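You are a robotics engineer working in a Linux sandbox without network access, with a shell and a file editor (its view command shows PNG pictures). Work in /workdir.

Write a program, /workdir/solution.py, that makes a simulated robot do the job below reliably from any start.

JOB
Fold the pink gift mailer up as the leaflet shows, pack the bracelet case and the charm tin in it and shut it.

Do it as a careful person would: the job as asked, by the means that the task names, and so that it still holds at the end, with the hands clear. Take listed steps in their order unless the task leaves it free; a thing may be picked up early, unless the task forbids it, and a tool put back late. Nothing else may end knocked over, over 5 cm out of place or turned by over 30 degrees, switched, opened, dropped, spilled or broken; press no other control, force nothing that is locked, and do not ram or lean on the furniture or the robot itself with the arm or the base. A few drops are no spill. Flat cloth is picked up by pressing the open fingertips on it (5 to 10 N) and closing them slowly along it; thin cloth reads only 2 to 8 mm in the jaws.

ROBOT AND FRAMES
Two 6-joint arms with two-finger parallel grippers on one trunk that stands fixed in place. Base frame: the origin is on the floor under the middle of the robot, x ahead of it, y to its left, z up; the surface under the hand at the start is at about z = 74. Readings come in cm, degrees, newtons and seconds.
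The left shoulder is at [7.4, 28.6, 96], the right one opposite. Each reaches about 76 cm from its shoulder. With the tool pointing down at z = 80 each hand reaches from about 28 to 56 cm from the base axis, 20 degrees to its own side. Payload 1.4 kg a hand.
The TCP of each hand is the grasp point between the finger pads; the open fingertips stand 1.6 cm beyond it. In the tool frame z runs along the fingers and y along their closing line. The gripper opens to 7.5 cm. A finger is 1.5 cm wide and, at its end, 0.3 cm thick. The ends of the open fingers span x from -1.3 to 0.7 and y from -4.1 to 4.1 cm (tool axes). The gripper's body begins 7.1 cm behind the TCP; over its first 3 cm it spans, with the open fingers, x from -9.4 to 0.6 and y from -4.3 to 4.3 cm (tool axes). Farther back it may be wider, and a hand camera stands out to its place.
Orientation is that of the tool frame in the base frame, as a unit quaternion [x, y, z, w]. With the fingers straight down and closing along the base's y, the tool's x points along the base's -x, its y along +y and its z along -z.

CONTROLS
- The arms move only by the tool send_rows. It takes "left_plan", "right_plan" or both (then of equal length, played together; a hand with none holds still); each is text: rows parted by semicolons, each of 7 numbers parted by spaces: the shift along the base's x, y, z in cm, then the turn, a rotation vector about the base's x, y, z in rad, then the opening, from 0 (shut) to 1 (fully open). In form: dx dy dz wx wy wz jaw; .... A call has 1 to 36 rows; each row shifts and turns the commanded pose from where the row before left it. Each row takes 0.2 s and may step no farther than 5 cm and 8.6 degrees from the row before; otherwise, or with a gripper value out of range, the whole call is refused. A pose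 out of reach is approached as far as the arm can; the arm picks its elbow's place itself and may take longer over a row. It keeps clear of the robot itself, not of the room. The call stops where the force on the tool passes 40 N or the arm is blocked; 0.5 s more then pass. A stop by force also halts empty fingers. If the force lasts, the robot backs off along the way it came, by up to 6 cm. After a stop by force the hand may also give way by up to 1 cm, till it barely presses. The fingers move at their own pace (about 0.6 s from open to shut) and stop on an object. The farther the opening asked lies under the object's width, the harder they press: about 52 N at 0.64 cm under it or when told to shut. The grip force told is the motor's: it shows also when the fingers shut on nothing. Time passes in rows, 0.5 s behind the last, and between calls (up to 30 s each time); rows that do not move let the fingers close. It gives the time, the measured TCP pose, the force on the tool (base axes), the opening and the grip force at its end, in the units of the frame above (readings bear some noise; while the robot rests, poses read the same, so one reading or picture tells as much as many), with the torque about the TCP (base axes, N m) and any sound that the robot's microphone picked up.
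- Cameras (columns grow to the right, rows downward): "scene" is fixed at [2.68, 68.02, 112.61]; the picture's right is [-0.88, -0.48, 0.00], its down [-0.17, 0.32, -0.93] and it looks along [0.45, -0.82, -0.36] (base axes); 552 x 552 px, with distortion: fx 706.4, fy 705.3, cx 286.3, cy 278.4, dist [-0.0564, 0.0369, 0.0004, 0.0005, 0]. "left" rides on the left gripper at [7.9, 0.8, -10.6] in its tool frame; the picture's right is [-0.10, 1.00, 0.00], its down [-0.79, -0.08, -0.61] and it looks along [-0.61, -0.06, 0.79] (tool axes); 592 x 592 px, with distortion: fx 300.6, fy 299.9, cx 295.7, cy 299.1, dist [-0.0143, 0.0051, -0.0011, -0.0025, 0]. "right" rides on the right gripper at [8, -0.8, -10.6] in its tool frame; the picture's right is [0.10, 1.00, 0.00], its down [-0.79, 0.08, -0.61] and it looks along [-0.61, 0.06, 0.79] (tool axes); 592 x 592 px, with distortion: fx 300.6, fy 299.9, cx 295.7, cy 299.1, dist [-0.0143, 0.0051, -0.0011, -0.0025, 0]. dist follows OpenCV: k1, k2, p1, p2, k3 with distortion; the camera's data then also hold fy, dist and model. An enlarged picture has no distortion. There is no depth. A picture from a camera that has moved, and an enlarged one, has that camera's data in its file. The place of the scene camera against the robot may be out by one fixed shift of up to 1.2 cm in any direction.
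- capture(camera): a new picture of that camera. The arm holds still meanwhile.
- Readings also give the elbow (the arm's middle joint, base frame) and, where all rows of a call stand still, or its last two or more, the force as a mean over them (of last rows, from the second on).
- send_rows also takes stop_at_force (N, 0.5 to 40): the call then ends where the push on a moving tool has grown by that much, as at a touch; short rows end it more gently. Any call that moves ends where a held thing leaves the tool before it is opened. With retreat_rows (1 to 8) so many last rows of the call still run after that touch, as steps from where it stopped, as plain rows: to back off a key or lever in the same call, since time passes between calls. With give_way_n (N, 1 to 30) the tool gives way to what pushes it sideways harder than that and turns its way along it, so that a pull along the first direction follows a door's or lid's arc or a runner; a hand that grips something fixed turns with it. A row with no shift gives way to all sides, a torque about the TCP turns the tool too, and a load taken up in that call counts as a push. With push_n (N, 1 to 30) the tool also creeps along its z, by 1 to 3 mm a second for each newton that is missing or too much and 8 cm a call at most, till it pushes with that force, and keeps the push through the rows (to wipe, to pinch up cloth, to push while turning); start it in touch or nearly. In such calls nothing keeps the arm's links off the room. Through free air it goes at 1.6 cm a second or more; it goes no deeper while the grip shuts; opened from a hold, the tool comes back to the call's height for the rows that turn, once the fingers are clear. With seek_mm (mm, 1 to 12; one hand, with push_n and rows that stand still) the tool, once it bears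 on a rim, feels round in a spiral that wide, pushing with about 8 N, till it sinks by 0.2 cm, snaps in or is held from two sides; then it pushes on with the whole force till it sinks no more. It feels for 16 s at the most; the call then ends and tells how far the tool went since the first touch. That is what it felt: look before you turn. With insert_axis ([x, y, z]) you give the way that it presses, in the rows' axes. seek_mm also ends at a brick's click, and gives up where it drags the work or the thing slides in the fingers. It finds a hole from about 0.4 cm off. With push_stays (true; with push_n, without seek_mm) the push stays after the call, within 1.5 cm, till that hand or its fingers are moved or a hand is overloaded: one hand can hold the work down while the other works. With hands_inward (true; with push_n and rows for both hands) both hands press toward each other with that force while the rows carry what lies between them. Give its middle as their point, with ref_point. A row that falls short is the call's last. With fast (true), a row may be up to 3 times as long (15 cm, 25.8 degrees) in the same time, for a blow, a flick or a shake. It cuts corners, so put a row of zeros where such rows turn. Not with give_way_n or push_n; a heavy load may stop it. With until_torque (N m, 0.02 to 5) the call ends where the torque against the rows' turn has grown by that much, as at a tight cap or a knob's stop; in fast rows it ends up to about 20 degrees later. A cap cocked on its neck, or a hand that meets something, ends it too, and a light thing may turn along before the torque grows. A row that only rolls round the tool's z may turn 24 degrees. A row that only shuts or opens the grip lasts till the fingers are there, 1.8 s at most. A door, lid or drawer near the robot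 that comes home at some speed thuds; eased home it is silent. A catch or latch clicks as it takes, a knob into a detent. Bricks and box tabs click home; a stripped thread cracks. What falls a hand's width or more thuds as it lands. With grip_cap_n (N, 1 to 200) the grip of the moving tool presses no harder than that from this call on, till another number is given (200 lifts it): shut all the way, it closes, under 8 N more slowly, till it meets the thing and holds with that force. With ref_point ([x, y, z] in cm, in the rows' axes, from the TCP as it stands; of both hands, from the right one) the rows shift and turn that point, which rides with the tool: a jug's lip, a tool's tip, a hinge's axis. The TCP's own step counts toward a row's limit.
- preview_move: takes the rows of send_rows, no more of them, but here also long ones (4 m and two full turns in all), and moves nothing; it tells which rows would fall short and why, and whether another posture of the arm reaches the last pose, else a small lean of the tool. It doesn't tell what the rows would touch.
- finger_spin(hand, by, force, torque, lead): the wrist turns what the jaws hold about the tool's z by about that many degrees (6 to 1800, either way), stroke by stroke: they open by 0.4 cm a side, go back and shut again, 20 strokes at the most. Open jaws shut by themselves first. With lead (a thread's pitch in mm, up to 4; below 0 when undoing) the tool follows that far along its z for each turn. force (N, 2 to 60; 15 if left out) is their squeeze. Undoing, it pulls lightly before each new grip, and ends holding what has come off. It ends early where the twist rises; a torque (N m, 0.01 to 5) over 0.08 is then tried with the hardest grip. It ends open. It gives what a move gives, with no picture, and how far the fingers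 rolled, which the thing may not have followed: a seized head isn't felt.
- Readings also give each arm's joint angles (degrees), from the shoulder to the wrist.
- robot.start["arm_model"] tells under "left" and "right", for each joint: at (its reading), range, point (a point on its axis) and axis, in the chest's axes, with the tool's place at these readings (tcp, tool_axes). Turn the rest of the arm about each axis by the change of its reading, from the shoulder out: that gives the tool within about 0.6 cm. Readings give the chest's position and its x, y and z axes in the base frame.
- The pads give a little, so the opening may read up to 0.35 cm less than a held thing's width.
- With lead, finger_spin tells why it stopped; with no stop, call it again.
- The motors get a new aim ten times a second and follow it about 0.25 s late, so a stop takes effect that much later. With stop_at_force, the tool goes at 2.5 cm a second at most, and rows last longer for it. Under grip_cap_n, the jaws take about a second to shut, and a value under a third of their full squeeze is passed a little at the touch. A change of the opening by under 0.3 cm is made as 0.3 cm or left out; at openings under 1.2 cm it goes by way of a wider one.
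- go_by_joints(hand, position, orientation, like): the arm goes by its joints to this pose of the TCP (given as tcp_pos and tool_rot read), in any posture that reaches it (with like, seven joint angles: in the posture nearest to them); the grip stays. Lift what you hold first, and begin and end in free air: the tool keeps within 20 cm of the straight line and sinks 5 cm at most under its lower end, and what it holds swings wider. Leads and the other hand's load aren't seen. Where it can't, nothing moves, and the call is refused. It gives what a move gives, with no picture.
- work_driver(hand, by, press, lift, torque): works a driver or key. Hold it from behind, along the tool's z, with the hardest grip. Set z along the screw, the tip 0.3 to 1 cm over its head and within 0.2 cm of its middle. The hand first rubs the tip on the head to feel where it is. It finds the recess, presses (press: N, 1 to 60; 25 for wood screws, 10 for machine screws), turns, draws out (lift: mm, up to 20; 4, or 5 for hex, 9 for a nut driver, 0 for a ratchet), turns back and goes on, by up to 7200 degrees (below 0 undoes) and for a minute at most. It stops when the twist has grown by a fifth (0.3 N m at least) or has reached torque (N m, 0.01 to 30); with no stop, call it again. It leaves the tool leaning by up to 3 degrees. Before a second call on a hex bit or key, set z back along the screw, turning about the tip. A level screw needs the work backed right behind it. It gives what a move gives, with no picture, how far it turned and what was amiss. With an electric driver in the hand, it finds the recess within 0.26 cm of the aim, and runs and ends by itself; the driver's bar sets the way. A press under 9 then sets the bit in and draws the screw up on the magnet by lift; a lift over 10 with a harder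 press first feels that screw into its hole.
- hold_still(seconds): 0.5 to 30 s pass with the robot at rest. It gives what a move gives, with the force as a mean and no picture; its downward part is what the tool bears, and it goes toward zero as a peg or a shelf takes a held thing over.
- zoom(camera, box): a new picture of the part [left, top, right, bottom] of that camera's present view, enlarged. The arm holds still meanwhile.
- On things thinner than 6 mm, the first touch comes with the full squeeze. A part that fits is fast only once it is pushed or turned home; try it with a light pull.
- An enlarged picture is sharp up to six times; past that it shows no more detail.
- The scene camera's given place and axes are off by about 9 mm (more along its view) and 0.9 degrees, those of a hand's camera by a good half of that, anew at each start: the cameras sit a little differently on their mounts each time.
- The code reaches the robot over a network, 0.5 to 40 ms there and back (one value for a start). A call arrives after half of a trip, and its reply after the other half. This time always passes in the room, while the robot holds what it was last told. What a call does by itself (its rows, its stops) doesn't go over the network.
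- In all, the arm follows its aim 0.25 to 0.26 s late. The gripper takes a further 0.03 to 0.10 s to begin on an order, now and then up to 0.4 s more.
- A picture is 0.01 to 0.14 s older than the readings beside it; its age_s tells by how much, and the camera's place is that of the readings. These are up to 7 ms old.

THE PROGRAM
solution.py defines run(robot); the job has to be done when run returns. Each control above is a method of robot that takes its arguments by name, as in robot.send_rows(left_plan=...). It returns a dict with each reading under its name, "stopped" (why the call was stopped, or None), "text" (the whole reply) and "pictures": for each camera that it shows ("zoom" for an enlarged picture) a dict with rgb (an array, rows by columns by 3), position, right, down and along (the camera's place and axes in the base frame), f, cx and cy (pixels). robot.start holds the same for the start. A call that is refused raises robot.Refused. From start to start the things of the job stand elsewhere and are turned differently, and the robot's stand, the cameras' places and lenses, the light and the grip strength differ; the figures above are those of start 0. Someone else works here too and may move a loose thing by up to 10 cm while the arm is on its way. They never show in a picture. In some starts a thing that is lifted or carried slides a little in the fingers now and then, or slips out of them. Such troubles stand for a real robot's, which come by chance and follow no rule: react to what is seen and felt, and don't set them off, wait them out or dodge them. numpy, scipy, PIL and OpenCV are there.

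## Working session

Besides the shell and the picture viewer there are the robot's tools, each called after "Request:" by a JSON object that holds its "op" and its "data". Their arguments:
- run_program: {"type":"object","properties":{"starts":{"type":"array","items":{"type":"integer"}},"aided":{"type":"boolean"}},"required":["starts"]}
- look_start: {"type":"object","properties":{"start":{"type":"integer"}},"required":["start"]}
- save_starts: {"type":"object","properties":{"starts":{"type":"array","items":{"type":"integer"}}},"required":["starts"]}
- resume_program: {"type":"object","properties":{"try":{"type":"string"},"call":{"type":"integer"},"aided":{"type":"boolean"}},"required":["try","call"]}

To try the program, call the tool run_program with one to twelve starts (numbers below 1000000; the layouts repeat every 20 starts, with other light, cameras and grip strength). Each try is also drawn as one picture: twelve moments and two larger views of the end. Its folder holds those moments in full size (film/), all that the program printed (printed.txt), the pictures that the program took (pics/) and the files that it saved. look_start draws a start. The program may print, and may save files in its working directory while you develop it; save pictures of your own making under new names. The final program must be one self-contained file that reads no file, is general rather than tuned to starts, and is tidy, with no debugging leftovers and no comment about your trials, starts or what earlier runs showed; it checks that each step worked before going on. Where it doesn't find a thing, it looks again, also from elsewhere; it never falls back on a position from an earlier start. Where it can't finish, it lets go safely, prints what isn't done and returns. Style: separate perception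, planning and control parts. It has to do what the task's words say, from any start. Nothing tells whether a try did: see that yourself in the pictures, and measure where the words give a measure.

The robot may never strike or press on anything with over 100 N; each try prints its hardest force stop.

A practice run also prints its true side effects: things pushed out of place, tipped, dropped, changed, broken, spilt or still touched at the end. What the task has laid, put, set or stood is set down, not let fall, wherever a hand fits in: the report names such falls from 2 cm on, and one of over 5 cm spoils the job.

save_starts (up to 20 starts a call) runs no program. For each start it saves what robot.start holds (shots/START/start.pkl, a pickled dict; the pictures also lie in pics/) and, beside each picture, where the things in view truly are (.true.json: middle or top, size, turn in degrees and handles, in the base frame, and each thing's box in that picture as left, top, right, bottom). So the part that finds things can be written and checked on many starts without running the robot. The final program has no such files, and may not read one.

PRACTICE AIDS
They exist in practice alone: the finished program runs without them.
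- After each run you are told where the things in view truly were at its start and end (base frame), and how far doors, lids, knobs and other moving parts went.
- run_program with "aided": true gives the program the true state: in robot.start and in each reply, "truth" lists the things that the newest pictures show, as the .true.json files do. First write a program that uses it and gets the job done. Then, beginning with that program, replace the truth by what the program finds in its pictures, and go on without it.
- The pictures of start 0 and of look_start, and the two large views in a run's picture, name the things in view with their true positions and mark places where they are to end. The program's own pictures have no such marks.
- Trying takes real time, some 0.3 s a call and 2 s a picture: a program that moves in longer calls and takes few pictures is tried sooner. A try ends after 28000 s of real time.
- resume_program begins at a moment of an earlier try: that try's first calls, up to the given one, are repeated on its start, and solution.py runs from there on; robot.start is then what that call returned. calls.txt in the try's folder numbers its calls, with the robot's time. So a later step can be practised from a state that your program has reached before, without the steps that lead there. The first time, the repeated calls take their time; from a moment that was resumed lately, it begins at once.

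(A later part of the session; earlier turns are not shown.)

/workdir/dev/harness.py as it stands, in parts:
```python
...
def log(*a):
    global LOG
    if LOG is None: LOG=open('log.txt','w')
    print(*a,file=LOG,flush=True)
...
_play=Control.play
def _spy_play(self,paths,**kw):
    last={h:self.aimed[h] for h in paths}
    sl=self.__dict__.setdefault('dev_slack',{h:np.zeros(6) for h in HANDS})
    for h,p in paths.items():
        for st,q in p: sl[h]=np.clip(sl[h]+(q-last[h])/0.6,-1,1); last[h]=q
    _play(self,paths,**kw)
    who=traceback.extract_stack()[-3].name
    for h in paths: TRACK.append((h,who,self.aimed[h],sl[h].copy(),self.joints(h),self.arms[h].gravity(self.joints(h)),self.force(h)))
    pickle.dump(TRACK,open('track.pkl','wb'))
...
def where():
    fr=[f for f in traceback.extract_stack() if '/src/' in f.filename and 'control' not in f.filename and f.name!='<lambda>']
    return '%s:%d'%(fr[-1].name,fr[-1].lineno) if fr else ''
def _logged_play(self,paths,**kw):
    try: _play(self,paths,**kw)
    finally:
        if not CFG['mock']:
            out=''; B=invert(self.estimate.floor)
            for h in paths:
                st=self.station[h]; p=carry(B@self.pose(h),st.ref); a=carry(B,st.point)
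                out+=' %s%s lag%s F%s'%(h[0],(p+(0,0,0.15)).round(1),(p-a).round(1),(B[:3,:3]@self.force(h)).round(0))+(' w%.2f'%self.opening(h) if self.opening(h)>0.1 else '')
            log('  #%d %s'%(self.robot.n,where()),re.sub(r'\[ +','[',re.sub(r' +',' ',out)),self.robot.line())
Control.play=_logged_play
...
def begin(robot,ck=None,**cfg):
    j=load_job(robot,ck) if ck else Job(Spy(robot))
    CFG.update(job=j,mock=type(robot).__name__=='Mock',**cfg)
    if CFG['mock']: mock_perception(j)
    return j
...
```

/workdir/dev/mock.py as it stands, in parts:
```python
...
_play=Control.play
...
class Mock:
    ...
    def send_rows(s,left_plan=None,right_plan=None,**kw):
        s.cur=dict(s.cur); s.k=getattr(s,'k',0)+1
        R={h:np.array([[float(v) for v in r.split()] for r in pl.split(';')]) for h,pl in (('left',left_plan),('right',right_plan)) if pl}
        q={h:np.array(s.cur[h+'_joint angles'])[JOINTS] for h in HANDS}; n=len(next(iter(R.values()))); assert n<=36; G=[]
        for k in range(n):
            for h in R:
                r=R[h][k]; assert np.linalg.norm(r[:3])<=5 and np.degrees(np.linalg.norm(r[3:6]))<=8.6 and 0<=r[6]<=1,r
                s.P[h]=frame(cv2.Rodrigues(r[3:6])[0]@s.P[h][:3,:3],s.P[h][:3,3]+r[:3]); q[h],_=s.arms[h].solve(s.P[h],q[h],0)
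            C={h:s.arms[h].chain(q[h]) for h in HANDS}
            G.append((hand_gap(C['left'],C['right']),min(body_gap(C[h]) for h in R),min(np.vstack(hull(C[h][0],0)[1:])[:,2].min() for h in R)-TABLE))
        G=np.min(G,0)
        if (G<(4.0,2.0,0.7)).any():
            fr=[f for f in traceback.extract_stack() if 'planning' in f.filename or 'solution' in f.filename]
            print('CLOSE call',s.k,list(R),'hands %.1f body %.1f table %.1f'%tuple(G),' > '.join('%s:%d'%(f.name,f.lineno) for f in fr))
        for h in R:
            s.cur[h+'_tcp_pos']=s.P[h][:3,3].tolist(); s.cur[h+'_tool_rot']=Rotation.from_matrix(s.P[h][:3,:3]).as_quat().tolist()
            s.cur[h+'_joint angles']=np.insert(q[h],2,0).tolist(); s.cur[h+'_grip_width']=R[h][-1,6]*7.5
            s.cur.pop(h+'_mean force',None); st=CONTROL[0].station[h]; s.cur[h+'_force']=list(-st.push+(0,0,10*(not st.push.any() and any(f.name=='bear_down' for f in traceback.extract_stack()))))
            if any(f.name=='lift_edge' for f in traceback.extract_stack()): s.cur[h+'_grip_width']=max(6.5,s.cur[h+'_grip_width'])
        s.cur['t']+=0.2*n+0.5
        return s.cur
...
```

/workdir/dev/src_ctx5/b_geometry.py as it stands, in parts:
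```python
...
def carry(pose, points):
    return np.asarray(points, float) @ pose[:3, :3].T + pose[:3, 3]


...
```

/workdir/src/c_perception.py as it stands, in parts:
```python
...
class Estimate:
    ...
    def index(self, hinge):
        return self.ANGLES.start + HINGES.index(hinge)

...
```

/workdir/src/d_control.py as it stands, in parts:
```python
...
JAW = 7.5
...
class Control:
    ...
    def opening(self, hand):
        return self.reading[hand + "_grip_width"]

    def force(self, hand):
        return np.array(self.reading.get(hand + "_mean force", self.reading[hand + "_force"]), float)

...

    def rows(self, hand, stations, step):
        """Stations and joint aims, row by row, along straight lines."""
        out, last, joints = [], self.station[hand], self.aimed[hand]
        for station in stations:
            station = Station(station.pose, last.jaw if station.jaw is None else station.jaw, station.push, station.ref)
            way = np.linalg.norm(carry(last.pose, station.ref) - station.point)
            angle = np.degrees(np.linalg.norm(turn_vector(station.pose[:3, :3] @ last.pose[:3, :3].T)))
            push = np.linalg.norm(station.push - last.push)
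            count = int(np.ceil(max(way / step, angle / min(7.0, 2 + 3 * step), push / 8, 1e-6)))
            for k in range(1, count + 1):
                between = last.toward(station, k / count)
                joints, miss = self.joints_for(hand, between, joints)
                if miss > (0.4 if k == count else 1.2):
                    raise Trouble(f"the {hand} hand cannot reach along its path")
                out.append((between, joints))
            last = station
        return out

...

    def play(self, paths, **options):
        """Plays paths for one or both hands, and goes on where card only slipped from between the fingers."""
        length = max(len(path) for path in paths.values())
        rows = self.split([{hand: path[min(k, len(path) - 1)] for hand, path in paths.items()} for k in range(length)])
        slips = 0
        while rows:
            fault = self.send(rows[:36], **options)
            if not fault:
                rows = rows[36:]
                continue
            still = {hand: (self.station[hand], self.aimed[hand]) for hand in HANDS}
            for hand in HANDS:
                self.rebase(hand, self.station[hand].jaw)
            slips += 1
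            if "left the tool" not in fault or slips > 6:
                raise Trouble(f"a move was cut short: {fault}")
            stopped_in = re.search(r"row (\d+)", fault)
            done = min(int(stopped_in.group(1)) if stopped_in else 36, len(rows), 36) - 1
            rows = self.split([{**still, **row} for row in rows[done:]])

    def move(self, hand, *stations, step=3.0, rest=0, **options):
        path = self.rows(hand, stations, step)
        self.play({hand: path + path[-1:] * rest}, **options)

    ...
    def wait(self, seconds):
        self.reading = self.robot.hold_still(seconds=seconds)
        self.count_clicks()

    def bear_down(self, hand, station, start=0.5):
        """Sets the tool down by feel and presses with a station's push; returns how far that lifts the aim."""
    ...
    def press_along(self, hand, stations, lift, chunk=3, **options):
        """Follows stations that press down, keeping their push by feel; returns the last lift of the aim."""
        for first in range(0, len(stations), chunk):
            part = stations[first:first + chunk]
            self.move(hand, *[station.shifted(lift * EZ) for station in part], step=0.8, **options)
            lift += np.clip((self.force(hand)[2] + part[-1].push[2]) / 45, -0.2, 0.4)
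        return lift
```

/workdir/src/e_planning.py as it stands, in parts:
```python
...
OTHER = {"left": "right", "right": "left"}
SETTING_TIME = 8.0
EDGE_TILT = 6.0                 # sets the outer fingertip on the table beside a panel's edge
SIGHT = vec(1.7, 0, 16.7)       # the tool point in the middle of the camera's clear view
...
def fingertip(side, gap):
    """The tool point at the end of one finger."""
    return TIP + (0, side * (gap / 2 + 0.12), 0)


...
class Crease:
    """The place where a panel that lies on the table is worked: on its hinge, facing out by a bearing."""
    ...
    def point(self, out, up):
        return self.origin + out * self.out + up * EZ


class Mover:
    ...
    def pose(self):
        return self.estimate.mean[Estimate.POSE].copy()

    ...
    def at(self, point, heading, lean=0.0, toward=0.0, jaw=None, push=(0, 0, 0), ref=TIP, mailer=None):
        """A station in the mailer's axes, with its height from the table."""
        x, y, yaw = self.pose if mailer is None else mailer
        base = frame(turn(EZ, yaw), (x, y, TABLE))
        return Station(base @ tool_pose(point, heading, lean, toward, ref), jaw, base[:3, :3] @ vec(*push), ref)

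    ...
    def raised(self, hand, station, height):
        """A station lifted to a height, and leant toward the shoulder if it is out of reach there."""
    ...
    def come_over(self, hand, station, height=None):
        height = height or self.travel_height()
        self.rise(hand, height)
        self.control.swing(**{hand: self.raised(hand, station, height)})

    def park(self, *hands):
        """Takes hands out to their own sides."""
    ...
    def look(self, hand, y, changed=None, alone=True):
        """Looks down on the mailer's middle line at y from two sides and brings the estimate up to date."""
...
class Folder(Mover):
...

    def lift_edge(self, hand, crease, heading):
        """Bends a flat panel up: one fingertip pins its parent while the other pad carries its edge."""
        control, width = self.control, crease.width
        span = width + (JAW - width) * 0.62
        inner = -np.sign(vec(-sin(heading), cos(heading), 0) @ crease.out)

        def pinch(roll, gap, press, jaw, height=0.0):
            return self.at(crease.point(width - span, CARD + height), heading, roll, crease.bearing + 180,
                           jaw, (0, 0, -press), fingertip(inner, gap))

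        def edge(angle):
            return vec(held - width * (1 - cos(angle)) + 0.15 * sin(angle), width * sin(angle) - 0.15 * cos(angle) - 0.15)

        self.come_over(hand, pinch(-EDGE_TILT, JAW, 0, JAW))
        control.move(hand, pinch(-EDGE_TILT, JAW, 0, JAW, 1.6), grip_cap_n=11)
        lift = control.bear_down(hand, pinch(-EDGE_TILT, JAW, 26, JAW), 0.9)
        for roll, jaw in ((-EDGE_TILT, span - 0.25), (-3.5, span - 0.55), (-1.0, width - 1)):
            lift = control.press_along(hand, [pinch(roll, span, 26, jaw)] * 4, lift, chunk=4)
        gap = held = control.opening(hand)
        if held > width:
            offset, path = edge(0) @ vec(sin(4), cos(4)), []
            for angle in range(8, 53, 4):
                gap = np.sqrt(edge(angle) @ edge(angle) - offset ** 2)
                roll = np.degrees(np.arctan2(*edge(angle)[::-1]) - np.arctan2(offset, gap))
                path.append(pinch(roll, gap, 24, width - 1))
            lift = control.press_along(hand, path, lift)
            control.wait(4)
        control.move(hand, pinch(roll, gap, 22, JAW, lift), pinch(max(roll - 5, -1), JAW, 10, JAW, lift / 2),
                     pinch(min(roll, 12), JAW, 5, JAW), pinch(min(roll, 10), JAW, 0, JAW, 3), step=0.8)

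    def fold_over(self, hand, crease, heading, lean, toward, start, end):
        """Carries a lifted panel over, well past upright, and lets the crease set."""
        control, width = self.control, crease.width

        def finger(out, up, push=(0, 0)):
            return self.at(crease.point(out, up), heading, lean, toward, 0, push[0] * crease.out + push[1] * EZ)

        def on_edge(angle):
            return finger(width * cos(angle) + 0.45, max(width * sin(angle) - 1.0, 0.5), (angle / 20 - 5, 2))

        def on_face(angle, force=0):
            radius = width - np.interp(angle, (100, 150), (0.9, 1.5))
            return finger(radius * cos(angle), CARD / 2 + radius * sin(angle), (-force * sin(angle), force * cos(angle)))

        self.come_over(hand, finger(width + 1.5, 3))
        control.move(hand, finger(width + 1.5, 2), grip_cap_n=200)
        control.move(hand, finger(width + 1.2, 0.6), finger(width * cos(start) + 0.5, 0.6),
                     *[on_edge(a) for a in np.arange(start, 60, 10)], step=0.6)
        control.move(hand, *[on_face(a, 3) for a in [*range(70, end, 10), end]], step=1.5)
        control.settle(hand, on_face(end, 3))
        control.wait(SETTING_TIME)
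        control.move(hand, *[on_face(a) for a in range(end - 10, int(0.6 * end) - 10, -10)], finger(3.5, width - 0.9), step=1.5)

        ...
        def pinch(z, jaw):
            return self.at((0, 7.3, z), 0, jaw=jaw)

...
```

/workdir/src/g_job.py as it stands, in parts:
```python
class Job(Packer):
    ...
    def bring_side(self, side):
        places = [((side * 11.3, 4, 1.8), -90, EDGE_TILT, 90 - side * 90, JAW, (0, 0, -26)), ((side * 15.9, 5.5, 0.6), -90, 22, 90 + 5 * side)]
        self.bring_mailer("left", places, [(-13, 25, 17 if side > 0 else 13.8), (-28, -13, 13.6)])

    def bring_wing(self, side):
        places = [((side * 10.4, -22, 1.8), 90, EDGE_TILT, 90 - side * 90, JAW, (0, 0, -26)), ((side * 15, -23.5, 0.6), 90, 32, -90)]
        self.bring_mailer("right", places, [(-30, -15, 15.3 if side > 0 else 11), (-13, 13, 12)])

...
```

Request:
{"op": "resume_program", "data": {"try": "050_start14", "call": 85, "aided": true}}

```text
start 14: the program crashed; ended at 246 s after 79 calls; force stops 0; side effects: none; picture: runs/052_start14/film.png
truly, at the start (base frame, cm): pink gift mailer middle [38.2, 3.9, 74.1], turned 177.0 degrees; bracelet case middle [41.8, -40.7, 74.9], turned 24.0 degrees; pink gift mailer inside top [38.2, 3.7, 74.3], turned 177.0 degrees; charm tin middle [38.3, 33.7, 74.8], turned -66.0 degrees; pink gift mailer wall top middle [38.8, 17.6, 74.1], turned to -0.0 degrees (shut 90.0, open 0.0); pink gift mailer front wall middle [38.7, 14.4, 74.1], turned to -0.0 degrees (shut 90.0, open 0.0); pink gift mailer inner wall middle [38.9, 20.7, 74.1], turned to -0.0 degrees (shut 90.0, open 0.0); pink gift mailer right front ear middle [27.2, 14.6, 74.1], turned to -0.0 degrees (shut 90.0, open 0.0); pink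 gift mailer left front ear middle [50.1, 13.6, 74.1], turned to -0.0 degrees (shut 90.0, open 0.0); pink gift mailer right lid wing middle [26.8, -16.5, 74.1], turned to 0.0 degrees (shut 90.0, open 0.0); pink gift mailer right side middle [26.7, 4.4, 74.1], turned to -0.0 degrees (shut 90.0, open 0.0); pink gift mailer lid middle [37.2, -16.6, 74.1], turned to 0.0 degrees (shut 90.0, open 0.0); pink gift mailer right back ear middle [26.2, -5.9, 74.1], turned to 0.0 degrees (shut 90.0, open 0.0); pink gift mailer back wall middle [37.7, -6.7, 74.1], turned to -0.0 degrees (shut 90.0, open 0.0); pink gift mailer lid flap middle [36.8, -26.2, 74.1], turned to 0.0 degrees (shut 90.0, open 0.0); pink gift mailer left side middle [49.7, 3.3, 74.1], turned to -0.0 degrees (shut 90.0, open 0.0)
truly, at the end (base frame, cm): pink gift mailer middle [36.9, 5.9, 74.2], turned 178.0 degrees; bracelet case middle [41.8, -40.7, 74.9], turned 24.0 degrees; pink gift mailer inside top [36.9, 5.7, 74.3], turned 178.0 degrees; charm tin middle [38.3, 33.7, 74.8], turned -66.0 degrees; pink gift mailer right lid wing middle [25.7, -14.5, 74.2], turned to 0.1 degrees (shut 90.0, open 0.0); pink gift mailer lid middle [36.0, -14.6, 74.1], turned to 0.0 degrees (shut 90.0, open 0.0); pink gift mailer right back ear middle [25.0, -3.9, 74.2], turned to 0.2 degrees (shut 90.0, open 0.0); pink gift mailer lid flap middle [35.7, -24.1, 74.2], turned to 0.2 degrees (shut 90.0, open 0.0); pink gift mailer back wall middle [36.5, -4.6, 74.2], turned to -0.0 degrees (shut 90.0, open 0.0); pink gift mailer left lid wing middle [46.4, -15.3, 74.2], turned to 0.3 degrees (shut 90.0, open 0.0); pink gift mailer right side middle [25.4, 6.4, 74.2], turned to 0.1 degrees (shut 90.0, open 0.0); pink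 gift mailer left back ear middle [47.9, -4.8, 74.6], turned to 0.2 degrees (shut 90.0, open 0.0); pink gift mailer inner wall middle [37.6, 22.6, 75.1], turned to 17.1 degrees (shut 90.0, open 0.0); pink gift mailer wall top middle [37.4, 19.6, 74.2], turned to 0.7 degrees (shut 90.0, open 0.0); pink gift mailer right front ear middle [25.8, 16.6, 74.2], turned to 0.0 degrees (shut 90.0, open 0.0); pink gift mailer front wall middle [37.3, 16.4, 74.2], turned to 0.3 degrees (shut 90.0, open 0.0)
truly, parts that move: pink gift mailer wall top turns from 90 (shut) to 0 (open) degrees: -0 at the start, -0 to 0.8 on the way, 0.7 at the end; pink gift mailer front wall turns from 90 (shut) to 0 (open) degrees: -0 at the start, -0.1 to 0.3 on the way, 0.3 at the end; pink gift mailer inner wall turns from 90 (shut) to 0 (open) degrees: -0 at the start, -0 to 17.2 on the way, 17.1 at the end; pink gift mailer right front ear turns from 90 (shut) to 0 (open) degrees: -0 at the start, -0 to -0 on the way, 0 at the end; pink gift mailer left front ear turns from 90 (shut) to 0 (open) degrees: -0 at the start, -0 to -0 on the way, 0 at the end; pink gift mailer right lid wing turns from 90 (shut) to 0 (open) degrees: 0 at the start, 0 to 0.1 on the way, 0.1 at the end; pink gift mailer right side turns from 90 (shut) to 0 (open) degrees: -0 at the start, -0 to 0.2 on the way, 0.1 at the end; pink gift mailer lid turns from 90 (shut) to 0 (open) degrees: 0 at the start, 0 to 0 on the way, 0 at the end
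Traceback (most recent call last):
  File "solution.py", line 13, in run
    j.look(hand,y,{name:(0,44)})
    ~~~~~~^^^^^^^^^^^^^^^^^^^^^^
  File "/workdir/src/e_planning.py", line 134, in look
    self.rise(hand)
    ~~~~~~~~~^^^^^^
  File "/workdir/src/e_planning.py", line 94, in rise
    self.control.move(hand, self.raised(hand, now, height))
    ~~~~~~~~~~~~~~~~~^^^^^^^^^^^^^^^^^^^^^^^^^^^^^^^^^^^^^^
  File "/workdir/src/d_control.py", line 173, in move
    path = self.rows(hand, stations, step)
  File "/workdir/src/d_control.py", line 118, in rows
    raise Trouble(f"the {hand} hand cannot reach along its path")
harness.Trouble: the right hand cannot reach along its path
```

```bash
cd /workdir; d=$(ls -d runs/* | tail -1); grep -v "picture_from\|park\|rise\|come_over\|slide_m" $d/log.txt | awk '{if($2==p && $2 ~ /lift_edge:20[0-9]/){l=$0; next} if(l)print l; l=""; p=$2; print}' | cut -c1-150; tail -3 $d/printed.txt
```

```text
LOOK #102 left ok pose[36.8  5.9 -2. ] err[-0.7 -0.   0. ]
STEP far side 0
  #105 lift_edge:208  l[7.3 4.2 2.3] lag[-0.3 0.2 0.4] F[-4. 1. 2.] w7.50 | 
  #106 lift_edge:209  l[7.5 4. 1.5] lag[-0. 0. 0.3] F[-4. 2. 2.] w7.50 | 
  #113 lift_edge:209  l[7.5 4.1 0.4] lag[-0. 0.1 -0.6] F[-4. 0. 26.] w7.42 | 
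  #114 lift_edge:211  l[8.1 4.1 0.2] lag[0.6 0.1 -0.8] F[-1. -1. 24.] w6.67 | 
  #115 lift_edge:211  l[8.2 4. -0. ] lag[0.7 -0. -1. ] F[3. -2. 21.] w6.38 | 
  #116 lift_edge:211  l[7.8 3.9 -0. ] lag[0.3 -0.1 -0.9] F[2. -0. 22.] w5.75 | fS=2
  #117 lift_edge:219  l[8. 4. 0.] lag[0.4 -0. -0.7] F[4. 0. 19.] w5.70 | fS=17
  #118 lift_edge:219  l[7.8 4.1 -0.1] lag[0.2 0.1 -0.7] F[5. -0. 16.] w5.60 | fS=29
  #119 lift_edge:219  l[7.2 4. -0.5] lag[-0.3 0. -0.9] F[6. 1. 13.] w4.67 box 37.0 5.9 74.2 y-2 t0 | fS=10
  #120 lift_edge:219  l[7.1 4.2 -0.7] lag[-0.5 0.2 -1. ] F[5. 1. 17.] w4.65 | 
  #122 lift_edge:221  l[7.7 4. 3. ] lag[0.2 -0. -0.3] F[-1. -1. -2.] w7.50 | 
LOOK #127 left ok pose[36.2  5.9 -2.2] err[-0.7 -0.  -0.2] fS=10(-0.7)
STEP near side -2
  #130 lift_edge:208  l[-8. 4.4 2. ] lag[-0.5 0.4 0.1] F[-0. -0. 2.] w7.50 | 
  #131 lift_edge:209  l[-7.8 4.1 1.3] lag[-0.2 0.1 0.1] F[-0. 0. 3.] w7.50 | 
  #133 lift_edge:209  l[-7.8 4.1 0.9] lag[-0.2 0.1 0.3] F[-2. 1. 10.] w7.50 | 
  TEXT 134 left hand out of reach, approached as far as the arm can: row 4 (row 4: the arm would meet the robot's body; short by 0.3 cm and 1.0 degree
  #134 lift_edge:209  l[-11.9 4. 0.3] lag[-0. -0. 0.] F[6. -4. 12.] w7.42 | 
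TROUBLE a move was cut short: left hand out of reach, approached as far as the arm can
LOOK #140 left ok pose[36.2  5.9 -2.1] err[-0.7  0.  -0.1] nS=0(-0.1)
STEP far wing 2.5
  #144 lift_edge:208  r[6.4 -22.2 2.2] lag[-0.2 -0.2 0.3] F[0. -1. 2.] w7.50 | 
  #145 lift_edge:209  r[6.7 -22. 1.5] lag[0.1 -0. 0.3] F[1. 0. 2.] w7.50 | 
  #153 lift_edge:209  r[6.6 -22.2 0.1] lag[0. -0.2 -0.3] F[-7. -1. 25.] w7.42 | 
  #154 lift_edge:211  r[7.2 -22. -0. ] lag[0.6 -0. -0.5] F[3. 1. 24.] w6.40 | 
  #155 lift_edge:211  r[7. -22. -0.] lag[0.4 0. -0.5] F[3. 1. 24.] w6.08 | 
  #156 lift_edge:211  r[6.1 -22.1 -0. ] lag[-0.5 -0.1 -0.4] F[-1. -0. 24.] w4.05 | 
  #157 lift_edge:221  r[6.6 -22.1 2.9] lag[0. -0.1 -0.4] F[1. 0. -4.] w7.47 | 
LOOK #162 right ok pose[36.2  5.9 -2.3] err[-0.7 -0.  -0.3] fW=0(-0.6)
STEP near wing -2
  TEXT 164 right hand out of reach, approached as far as the arm can: row 18 (row 18: the arm would meet the robot's body; short by 1.1 cm and 4.0 deg
TROUBLE a move was cut short: right hand out of reach, approached as far as the arm can
  File "/workdir/src/d_control.py", line 118, in rows
    raise Trouble(f"the {hand} hand cannot reach along its path")
harness.Trouble: the right hand cannot reach along its path
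```

```bash
cd /workdir; python3 - <<'EOF'
p='src/e_planning.py'; s=open(p).read()
s=s.replace("1.6), grip_cap_n=11)","1.6), grip_cap_n=8)").replace("pinch(-EDGE_TILT, JAW, 26, JAW), 0.9)","pinch(-EDGE_TILT, JAW, 28, JAW), 0.9)")
s=s.replace("""        for roll, jaw in ((-EDGE_TILT, span - 0.25), (-3.5, span - 0.55), (-1.0, width - 1)):
            lift = control.press_along(hand, [pinch(roll, span, 26, jaw)] * 4, lift, chunk=4)
""","""        for roll, jaw in ((-EDGE_TILT, span - 0.6), (-4.5, span - 0.95), (-3.0, width - 1), (-1.0, width - 1)):
            lift = control.press_along(hand, [pinch(roll, span - 0.3, 28, jaw)] * 5, lift, chunk=5)
""")
s=s.replace("path.append(pinch(roll, gap, 24, width - 1))","path.append(pinch(roll, gap, 28, width - 1))").replace("if held > width:","if held > width - 0.3:")
s=s.replace("            self.control.move(hand, self.raised(hand, now, height))","            self.control.move(hand, self.raised(hand, now, height), exact=False)")
open(p,'w').write(s)
p='src/d_control.py'; s=open(p).read()
s=s.replace("def rows(self, hand, stations, step):","def rows(self, hand, stations, step, exact=True):").replace("if miss > (0.4 if k == count else 1.2):","if exact and miss > (0.4 if k == count else 1.2):")
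s=s.replace("step=3.0, rest=0, **options):\n        path = self.rows(hand, stations, step)","step=3.0, rest=0, exact=True, **options):\n        path = self.rows(hand, stations, step, exact)")
s=s.replace("/ 45, -0.2, 0.4)","/ 35, -0.3, 0.4)")
open(p,'w').write(s)
p='dev/harness.py'; s=open(p).read()
s=s.replace("""(' w%.2f'%self.opening(h) if self.opening(h)>0.1 else '')
            log('  #%d""","""(' w%.2f g%.0f'%(self.opening(h),self.reading[h+'_grasp_force']) if 0.1<self.opening(h)<7.4 else '')
            log('  #%d""")
open(p,'w').write(s)
EOF
cat > dev/brief.sh <<'EOF'
#!/bin/bash
# compact log: drops travel lines and all but the last line of repeated source lines
cd /workdir; d=${1:-$(ls -d runs/* | tail -1)}; echo $d
grep -v "picture_from\|park:\|rise:\|come_over" $d/log.txt | awk -v keep="${KEEP:-zzz}" '{if($2==p && $0 !~ keep && $0 ~ /\| $/){l=$0; next} if(l)print l; l=""; p=$2; print}' | cut -c1-170; tail -3 $d/printed.txt
EOF
chmod +x dev/brief.sh
cat > solution.py <<'EOF'
import sys,re; sys.path.insert(0,'/workdir/dev')
from harness import *
def run(robot):
    j=begin(robot,'/workdir/runs/050_start14/ck_085.pkl'); at=j.at
    for name,hand,cr,hd,err,y in (('far side','left',Crease(SIDE_X,4,0,5.73),-90,0,0),('far wing','right',Crease(WING_X,-22,0,4.9),90,2.0,-18),
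            ('flap','right',Crease(0,FLAP_Y,-90,4.78),0,-2.5,-24),('near side','left',Crease(-SIDE_X,4,180,5.73),-90,2,0),('near wing','right',Crease(-WING_X,-22,180,4.9),90,-2,-18)):
        log('STEP',name,err)
        if 'side' in name: j.bring_side(1 if 'far' in name else -1)
        if 'wing' in name: j.bring_wing(1 if 'far' in name else -1)
        j.park(OTHER[hand])
        j.at=lambda p,h,lean=0,*a,**k: at(p,h,lean+err,*a,**k)
        try: j.lift_edge(hand,cr,hd)
        except Trouble as t: log('TROUBLE',t)
        j.at=at
        j.look(hand,y,{name:(0,44)})
EOF
python3 dev/mock.py 14 runs/050_start14/ck_085.pkl; cat /tmp/mock/log.txt
```

```text
mock ok
STEP far side 0
STEP far wing 2.0
STEP flap -2.5
STEP near side 2
STEP near wing -2
```

Request:
{"op": "resume_program", "data": {"try": "050_start14", "call": 85, "aided": true}}

```text
start 14: the program crashed; ended at 327 s after 141 calls; force stops 1, the hardest at 56 N; side effects: gift mailer is still touched; picture: runs/053_start14/film.png
truly, at the start (base frame, cm): pink gift mailer middle [38.2, 3.9, 74.1], turned 177.0 degrees; bracelet case middle [41.8, -40.7, 74.9], turned 24.0 degrees; pink gift mailer inside top [38.2, 3.7, 74.3], turned 177.0 degrees; charm tin middle [38.3, 33.7, 74.8], turned -66.0 degrees; pink gift mailer wall top middle [38.8, 17.6, 74.1], turned to -0.0 degrees (shut 90.0, open 0.0); pink gift mailer front wall middle [38.7, 14.4, 74.1], turned to -0.0 degrees (shut 90.0, open 0.0); pink gift mailer inner wall middle [38.9, 20.7, 74.1], turned to -0.0 degrees (shut 90.0, open 0.0); pink gift mailer right front ear middle [27.2, 14.6, 74.1], turned to -0.0 degrees (shut 90.0, open 0.0); pink gift mailer left front ear middle [50.1, 13.6, 74.1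], turned to -0.0 degrees (shut 90.0, open 0.0); pink gift mailer right lid wing middle [26.8, -16.5, 74.1], turned to 0.0 degrees (shut 90.0, open 0.0); pink gift mailer right side middle [26.7, 4.4, 74.1], turned to -0.0 degrees (shut 90.0, open 0.0); pink gift mailer lid middle [37.2, -16.6, 74.1], turned to 0.0 degrees (shut 90.0, open 0.0); pink gift mailer right back ear middle [26.2, -5.9, 74.1], turned to 0.0 degrees (shut 90.0, open 0.0); pink gift mailer back wall middle [37.7, -6.7, 74.1], turned to -0.0 degrees (shut 90.0, open 0.0); pink gift mailer lid flap middle [36.8, -26.2, 74.1], turned to 0.0 degrees (shut 90.0, open 0.0); pink gift mailer left side middle [49.7, 3.3, 74.1], turned to -0.0 degrees (shut 90.0, open 0.0)
truly, at the end (base frame, cm): pink gift mailer middle [38.7, 6.4, 74.2], turned -179.0 degrees; bracelet case middle [41.8, -40.7, 74.9], turned 24.0 degrees; pink gift mailer inside top [38.7, 6.2, 74.4], turned -179.0 degrees; charm tin middle [38.3, 33.7, 74.8], turned -66.0 degrees; pink gift mailer right side middle [27.3, 6.2, 74.9], turned to 14.7 degrees (shut 90.0, open 0.0); pink gift mailer right front ear middle [27.2, 16.5, 74.9], turned to 0.4 degrees (shut 90.0, open 0.0); pink gift mailer front wall middle [38.6, 16.9, 74.2], turned to 1.0 degrees (shut 90.0, open 0.0); pink gift mailer right back ear middle [27.5, -4.0, 75.1], turned to 0.2 degrees (shut 90.0, open 0.0); pink gift mailer wall top middle [38.5, 20.1, 74.2], turned to 0.6 degrees (shut 90.0, open 0.0); pink gift mailer inner wall middle [38.5, 23.1, 75.1], turned to 17.1 degrees (shut 90.0, open 0.0); pink gift mailer back wall middle [38.9, -4.1, 74.3], turned to -0.9 degrees (shut 90.0, open 0.0); pink gift mailer left side middle [50.3, 6.6, 74.2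], turned to 0.1 degrees (shut 90.0, open 0.0); pink gift mailer left front ear middle [50.1, 16.8, 74.2], turned to 1.2 degrees (shut 90.0, open 0.0); pink gift mailer right lid wing middle [28.7, -14.6, 74.2], turned to 0.3 degrees (shut 90.0, open 0.0); pink gift mailer left back ear middle [50.4, -3.7, 74.3], turned to 0.3 degrees (shut 90.0, open 0.0); pink gift mailer lid flap middle [39.2, -23.7, 74.2], turned to 0.1 degrees (shut 90.0, open 0.0)
truly, parts that move: pink gift mailer wall top turns from 90 (shut) to 0 (open) degrees: -0 at the start, -0 to 0.8 on the way, 0.6 at the end; pink gift mailer front wall turns from 90 (shut) to 0 (open) degrees: -0 at the start, -0.1 to 1.3 on the way, 1 at the end; pink gift mailer inner wall turns from 90 (shut) to 0 (open) degrees: -0 at the start, -0 to 17.2 on the way, 17.1 at the end; pink gift mailer right front ear turns from 90 (shut) to 0 (open) degrees: -0 at the start, -0 to 0.4 on the way, 0.4 at the end; pink gift mailer left front ear turns from 90 (shut) to 0 (open) degrees: -0 at the start, -0 to 1.2 on the way, 1.2 at the end; pink gift mailer right lid wing turns from 90 (shut) to 0 (open) degrees: 0 at the start, 0 to 0.3 on the way, 0.3 at the end; pink gift mailer right side turns from 90 (shut) to 0 (open) degrees: -0 at the start, -0 to 30.2 on the way, 14.7 at the end; pink gift mailer lid turns from 90 (shut) to 0 (open) degrees: 0 at the start, 0 to 0.3 on the way, -0 at the end
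Traceback (most recent call last):
  File "solution.py", line 15, in run
    j.look(hand,y,{name:(0,44)})
    ~~~~~~^^^^^^^^^^^^^^^^^^^^^^
  File "/workdir/src/e_planning.py", line 134, in look
    self.rise(hand)
    ~~~~~~~~~^^^^^^
  File "/workdir/src/e_planning.py", line 94, in rise
    self.control.move(hand, self.raised(hand, now, height), exact=False)
    ~~~~~~~~~~~~~~~~~^^^^^^^^^^^^^^^^^^^^^^^^^^^^^^^^^^^^^^^^^^^^^^^^^^^
  File "/workdir/src/d_control.py", line 174, in move
    self.play({hand: path + path[-1:] * rest}, **options)
    ~~~~~~~~~^^^^^^^^^^^^^^^^^^^^^^^^^^^^^^^^^^^^^^^^^^^^
  File "/workdir/dev/harness.py", line 110, in _logged_play
    try: _play(self,paths,**kw)
         ~~~~~^^^^^^^^^^^^^^^^^
  File "/workdir/src/d_control.py", line 167, in play
    raise Trouble(f"a move was cut short: {fault}")
harness.Trouble: a move was cut short: left hand out of reach, approached as far as the arm can
```

```bash
cd /workdir; KEEP="lift_edge:21" dev/brief.sh | grep -v "lift_edge:20[89]\|slide_mailer:11[67]"
```

```text
runs/053_start14
STEP far side 0
  #97 slide_mailer:119  l[-0.9 1.7 0. ] lag[-0.2 0.3 -0.3] F[5. -6. 29.] box 37.9 5.4 74.1 y-2 t0 | 
  #98 slide_mailer:120  l[-0.5 1.4 3.9] lag[0.1 0. -0.4] F[-0. -1. -4.] box 37.6 5.8 74.1 y-2 t0 | 
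LOOK #102 left ok pose[36.9  5.8 -1.9] err[-0.7 -0.   0.1]
  #114 lift_edge:211  l[8.6 4. 0. ] lag[1. -0. -1.] F[-6. 2. 24.] w6.30 g0 | 
  #115 lift_edge:211  l[8.6 3.9 -0.1] lag[1. -0.1 -1. ] F[3. -2. 24.] w6.00 g0 | 
  #116 lift_edge:211  l[8.1 3.9 -0.1] lag[0.6 -0.1 -0.9] F[3. -1. 25.] w5.20 g8 | 
  #117 lift_edge:211  l[8. 3.9 -0.2] lag[0.5 -0.1 -0.9] F[3. -1. 25.] w5.20 g8 | fS=2
  #118 lift_edge:221  l[7.6 4.1 2.8] lag[0. 0.1 -0.5] F[-1. 1. -2.] | fS=0
LOOK #123 left ok pose[36.9  5.7 -1.8] err[-0.6 -0.1  0.2] fS=0(+0.1)
STEP far wing 2.0
  #134 slide_mailer:119  l[-1.4 0.7 0. ] lag[-0.5 0.5 -0.5] F[10. -3. 18.] box 37.0 5.9 74.1 y-2 t0 | 
  #135 slide_mailer:120  l[-0.7 0.2 4. ] lag[0.2 0. -0.3] F[-0. 0. -4.] box 36.6 6.1 74.1 y-2 t0 | 
LOOK #139 left ok pose[35.9  6.1 -1.5] err[-0.7 -0.   0.5]
  #153 lift_edge:211  r[7.2 -22. -0.1] lag[0.7 0. -0.5] F[1. 0. 26.] w6.30 g5 | 
  #154 lift_edge:211  r[7. -22. -0.1] lag[0.4 0. -0.4] F[1. 0. 26.] w5.83 g7 | 
  #155 lift_edge:211  r[6.8 -22. -0.1] lag[0.2 -0. -0.4] F[3. 1. 25.] w5.83 g6 | fW=2
  #156 lift_edge:211  r[6.7 -22.1 -0.1] lag[0.2 -0.1 -0.3] F[3. 1. 26.] w5.83 g6 | fW=4
  #157 lift_edge:219  r[6.3 -22.2 -0.3] lag[-0.3 -0.2 -0.4] F[-0. -1. 27.] w4.60 g0 | fW=0
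  #158 lift_edge:219  r[5.8 -22.2 -0.5] lag[-0.8 -0.2 -0.6] F[-1. 0. 24.] w3.90 g0 | 
  #159 lift_edge:219  r[5.7 -22.3 -0.7] lag[-0.9 -0.3 -0.7] F[-0. -1. 23.] w3.85 g0 | 
  #160 lift_edge:219  r[5.8 -22.3 -0.9] lag[-0.8 -0.3 -0.8] F[-1. -1. 24.] w3.83 g0 | 
  #162 lift_edge:221  r[6.7 -22.1 3. ] lag[0.1 -0.1 -0.3] F[-0. 0. -4.] | 
LOOK #167 right ok pose[36.   6.1 -1.5] err[-0.7 -0.   0.5] fW=1(-1.0)
STEP flap -2.5
  #177 lift_edge:211  r[-0.1 -27.7 0.1] lag[-0.1 -1.7 -0.9] F[0. 3. 23.] w5.95 g0 | 
  #178 lift_edge:211  r[-0.2 -27.6 0.1] lag[-0.2 -1.6 -0.8] F[-2. -2. 22.] w5.65 g0 | 
  #179 lift_edge:211  r[-0.2 -27.1 0.1] lag[-0.2 -1.1 -0.6] F[-0. -2. 22.] w4.42 g12 box 36.7 5.9 74.2 y-2 t0 | 
  #180 lift_edge:211  r[-0.2 -27.1 0.1] lag[-0.2 -1.1 -0.5] F[1. -3. 25.] w4.42 g11 | Fl=2
  #181 lift_edge:221  r[0.1 -26.3 3. ] lag[0.1 -0.3 -0.3] F[1. -1. -2.] box 36.7 6.2 74.2 y-2 t0 | Fl=0
LOOK #186 right ok pose[36.   6.3 -1.3] err[-0.7  0.1  0.7] Fl=0(+0.9)
STEP near side 2
  #198 slide_mailer:119  l[2.7 -0.2 0.3] lag[0.7 0. -0.2] F[-9. 4. 11.] box 38.6 5.7 74.1 y-2 t0 | 
  #199 slide_mailer:120  l[2.2 -0. 3.9] lag[0.2 0.2 -0.4] F[0. -1. -4.] box 38.9 5.6 74.1 y-2 t0 | 
LOOK #204 left ok pose[38.1  5.6 -1.6] err[-0.8  0.   0.4]
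  #216 lift_edge:211  l[-8.4 4.3 -0.1] lag[-0.8 0.3 -0.6] F[0. -2. 27.] w6.30 g7 box 38.6 5.6 74.1 y-2 t0 | 
  #217 lift_edge:211  l[-8.2 4.2 -0.1] lag[-0.6 0.2 -0.5] F[-3. -2. 25.] w6.28 g5 box 38.6 5.6 74.1 y-1 t0 | nS=1
  #218 lift_edge:211  l[-8.2 4.3 -0.1] lag[-0.7 0.3 -0.5] F[-4. -2. 27.] w6.28 g6 | nS=2
  #219 lift_edge:211  l[-8.1 4.2 -0.1] lag[-0.6 0.2 -0.4] F[-4. -2. 26.] w6.25 g5 | nS=5
  #220 lift_edge:219  l[-8.2 4.1 -0.1] lag[-0.7 0.1 -0.4] F[-1. -2. 28.] w5.95 g12 | nS=18
  #221 lift_edge:219  l[-7.9 4. -0.1] lag[-0.4 0. -0.4] F[-3. -1. 24.] w5.90 g8 | nS=30
  #222 lift_edge:219  l[-7.7 4. -0.5] lag[-0.1 0. -0.7] F[-1. -2. 20.] w4.85 g0 box 38.8 5.6 74.2 y-2 t0 | nS=15
  #223 lift_edge:219  l[-7.6 4. -0.8] lag[-0.1 0. -0.7] F[-18. 8. 30.] w4.70 g0 | 
  STOP 225 stopped in row 2 (left hand): the force on the tool passed its limit at 56 N (the readings [5.2, -2.6, -1.2] [0.2, 1.1, 0.4]
  #225 lift_edge:221  l[-11.2 3.9 2.9] lag[0. 0. -0.] F[5. -2. -1.] w7.22 g0 box 38.7 6.3 74.4 y0 t1 | F=1 B=-2
TROUBLE a move was cut short: stopped in row 2 (left hand): the force on the tool passed its limit at 56 N (the readings are from after the stop); the commanded pose is n
  TEXT 226 left hand out of reach, approached as far as the arm can: row 1 (row 1: joint 4 at its end (1 is at the shoulder); short by 0.8 cm and 5.0 degrees)
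  File "/workdir/src/d_control.py", line 167, in play
    raise Trouble(f"a move was cut short: {fault}")
harness.Trouble: a move was cut short: left hand out of reach, approached as far as the arm can
```

```bash
cd /workdir; python3 - <<'EOF'
p='src/e_planning.py'; s=open(p).read()
a=s.index("    def lift_edge("); b=s.index("    def fold_over(")
s=s[:a]+'''    def lift_edge(self, hand, crease, heading):
        """Bends a flat panel up: one fingertip pins its parent while the other pad carries its edge."""
        control, width, span = self.control, crease.width, JAW - 0.7
        inner = -np.sign(vec(-sin(heading), cos(heading), 0) @ crease.out)

        def pinch(roll, gap, press, jaw, height=0.0):
            return self.at(crease.point(width - span, CARD + height), heading, roll, crease.bearing + 180,
                           jaw, (0, 0, -press), fingertip(inner, gap))

        def squeeze(roll, jaw, lift):
            for opening in (JAW, jaw):
                lift = control.press_along(hand, [pinch(roll, span - 0.2, 28, opening)] * 4, lift, chunk=4)
            return lift

        def edge(angle):
            return vec(held - width * (1 - cos(angle)) + 0.15 * sin(angle), width * sin(angle) - 0.15 * cos(angle) - 0.15)

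        self.come_over(hand, pinch(2, JAW, 0, JAW))
        control.move(hand, pinch(2, JAW, 0, JAW, 1.4), grip_cap_n=13)
        lift = control.bear_down(hand, pinch(2, JAW, 28, JAW), 0.8)
        for roll in np.arange(2, 1.8 - EDGE_TILT, -1.2):
            lift = squeeze(roll, span - 1.2, lift)
            if control.opening(hand) > span - 0.9:
                break
        roll -= 1.8
        lift = squeeze(roll, width - 1, lift)
        gap = held = control.opening(hand)
        offset, slant = edge(0) @ vec(sin(2.6), cos(2.6)), roll + 2.6
        for angle in range(4, 41, 4):
            if control.opening(hand) < max(gap, width) - 0.6:
                break
            gap = np.sqrt(edge(angle) @ edge(angle) - offset ** 2)
            roll = slant + np.degrees(np.arctan2(*edge(angle)[::-1]) - np.arctan2(offset, gap))
            lift = control.press_along(hand, [pinch(roll, gap, 28, width - 1)], lift)
        else:
            control.wait(4)
        control.move(hand, pinch(roll, JAW, 8, JAW, lift / 2), pinch(min(roll, 12), JAW, 5, JAW),
                     pinch(np.clip(roll, 0, 10), JAW, 0, JAW, 3), step=0.8)

'''+s[b:]
s=s.replace("EDGE_TILT = 6.0                 # sets the outer fingertip on the table beside a panel's edge","EDGE_TILT = 6.0                 # the most that a hand leans out to catch a panel's edge")
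open(p,'w').write(s)
p='src/d_control.py'; s=open(p).read()
s=s.replace("""    def play(self, paths, **options):""","""    def play(self, paths, exact=True, **options):""")
s=s.replace("""            if not fault:
                rows = rows[36:]""","""            if not fault or not exact and "out of reach" in fault:
                rows = rows[36:]""")
s=s.replace("self.play({hand: path + path[-1:] * rest}, **options)","self.play({hand: path + path[-1:] * rest}, exact, **options)")
open(p,'w').write(s)
p='dev/harness.py'; s=open(p).read()
s=s.replace("def _spy_play(self,paths,**kw):","def _spy_play(self,paths,*a,**kw):").replace("def _logged_play(self,paths,**kw):\n    try: _play(self,paths,**kw)","def _logged_play(self,paths,*a,**kw):\n    try: _play(self,paths,*a,**kw)")
s=s.replace("""st=self.station[h]; p=carry(B@self.pose(h),st.ref); a=carry(B,st.point)
                out+=' %s%s lag%s F%s'%(h[0],(p+(0,0,0.15)).round(1),(p-a).round(1),(B[:3,:3]@self.force(h)).round(0))""","""st=self.station[h]; p=carry(B@self.pose(h),st.ref); a=carry(B,st.point)
                if 'lift_edge' in where(): out+=' r%.1f/%.1f'%tuple(np.degrees(np.arcsin(q[2,1])) for q in (st.pose,self.pose(h)))
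                out+=' %s%s lag%s F%s'%(h[0],(p+(0,0,0.15)).round(1),(p-a).round(1),(B[:3,:3]@self.force(h)).round(0))""")
open(p,'w').write(s)
p='dev/mock.py'; s=open(p).read()
s=s.replace("s.cur[h+'_grip_width']=max(6.5,","s.cur[h+'_grip_width']=max(6.5,")
open(p,'w').write(s)
EOF
grep -n "def lift_edge" src/e_planning.py; python3 dev/mock.py 14 runs/050_start14/ck_085.pkl; cat /tmp/mock/log.txt
```

```text
194:    def lift_edge(self, hand, crease, heading):
mock ok
STEP far side 0
STEP far wing 2.0
STEP flap -2.5
STEP near side 2
STEP near wing -2
```

Request:
{"op": "resume_program", "data": {"try": "050_start14", "call": 85, "aided": true}}

```text
start 14: the program ran to its end; ended at 524 s after 276 calls; force stops 0; side effects: none; picture: runs/054_start14/film.png
truly, at the start (base frame, cm): pink gift mailer middle [38.2, 3.9, 74.1], turned 177.0 degrees; bracelet case middle [41.8, -40.7, 74.9], turned 24.0 degrees; pink gift mailer inside top [38.2, 3.7, 74.3], turned 177.0 degrees; charm tin middle [38.3, 33.7, 74.8], turned -66.0 degrees; pink gift mailer wall top middle [38.8, 17.6, 74.1], turned to -0.0 degrees (shut 90.0, open 0.0); pink gift mailer front wall middle [38.7, 14.4, 74.1], turned to -0.0 degrees (shut 90.0, open 0.0); pink gift mailer inner wall middle [38.9, 20.7, 74.1], turned to -0.0 degrees (shut 90.0, open 0.0); pink gift mailer right front ear middle [27.2, 14.6, 74.1], turned to -0.0 degrees (shut 90.0, open 0.0); pink gift mailer left front ear middle [50.1, 13.6, 74.1], turned to -0.0 degrees (shut 90.0, open 0.0); pink gift mailer right lid wing middle [26.8, -16.5, 74.1], turned to 0.0 degrees (shut 90.0, open 0.0); pink gift mailer right side middle [26.7, 4.4, 74.1], turned to -0.0 degrees (shut 90.0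, open 0.0); pink gift mailer lid middle [37.2, -16.6, 74.1], turned to 0.0 degrees (shut 90.0, open 0.0); pink gift mailer right back ear middle [26.2, -5.9, 74.1], turned to 0.0 degrees (shut 90.0, open 0.0); pink gift mailer back wall middle [37.7, -6.7, 74.1], turned to -0.0 degrees (shut 90.0, open 0.0); pink gift mailer lid flap middle [36.8, -26.2, 74.1], turned to 0.0 degrees (shut 90.0, open 0.0); pink gift mailer left side middle [49.7, 3.3, 74.1], turned to -0.0 degrees (shut 90.0, open 0.0)
truly, at the end (base frame, cm): pink gift mailer middle [40.7, 6.0, 74.2], turned 179.0 degrees; bracelet case middle [41.8, -40.7, 74.9], turned 24.0 degrees; pink gift mailer inside top [40.6, 5.8, 74.3], turned 179.0 degrees; charm tin middle [38.3, 33.7, 74.8], turned -66.0 degrees; pink gift mailer lid middle [40.1, -14.5, 74.1], turned to 0.0 degrees (shut 90.0, open 0.0); pink gift mailer back wall middle [40.4, -4.5, 74.2], turned to -0.1 degrees (shut 90.0, open 0.0); pink gift mailer right lid wing middle [29.8, -14.6, 74.7], turned to 13.3 degrees (shut 90.0, open 0.0); pink gift mailer lid flap middle [39.9, -24.0, 74.7], turned to 12.4 degrees (shut 90.0, open 0.0); pink gift mailer left lid wing middle [50.5, -15.1, 74.6], turned to 12.7 degrees (shut 90.0, open 0.0); pink gift mailer right back ear middle [29.0, -4.0, 74.8], turned to 0.3 degrees (shut 90.0, open 0.0); pink gift mailer left back ear middle [51.9, -4.5, 74.2], turned to 0.6 degrees (shut 90.0, open 0.0); pink gift mailer inner wall middle [41.1, 22.7, 75.0], turned to 17.0 degrees (shut 90.0, open 0.0); pink gift mailer right front ear middle [29.5, 16.5, 74.7], turned to 0.2 degrees (shut 90.0, open 0.0); mailer leaflet middle [67.1, -9.6, 87.3], turned -110.0 degrees; pink gift mailer wall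 top middle [41.0, 19.7, 74.2], turned to 0.4 degrees (shut 90.0, open 0.0); pink gift mailer right side middle [29.2, 6.3, 74.7], turned to 11.8 degrees (shut 90.0, open 0.0)
truly, parts that move: pink gift mailer wall top turns from 90 (shut) to 0 (open) degrees: -0 at the start, -0 to 0.8 on the way, 0.4 at the end; pink gift mailer front wall turns from 90 (shut) to 0 (open) degrees: -0 at the start, -0.1 to 0.4 on the way, 0 at the end; pink gift mailer inner wall turns from 90 (shut) to 0 (open) degrees: -0 at the start, -0 to 17.2 on the way, 17 at the end; pink gift mailer right front ear turns from 90 (shut) to 0 (open) degrees: -0 at the start, -0 to 0.2 on the way, 0.2 at the end; pink gift mailer left front ear turns from 90 (shut) to 0 (open) degrees: -0 at the start, -0 to 1.1 on the way, 0.5 at the end; pink gift mailer right lid wing turns from 90 (shut) to 0 (open) degrees: 0 at the start, 0 to 34.9 on the way, 13.3 at the end; pink gift mailer right side turns from 90 (shut) to 0 (open) degrees: -0 at the start, -0 to 32.6 on the way, 11.8 at the end; pink gift mailer lid turns from 90 (shut) to 0 (open) degrees: 0 at the start, -0.4 to 0.2 on the way, 0 at the end
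```

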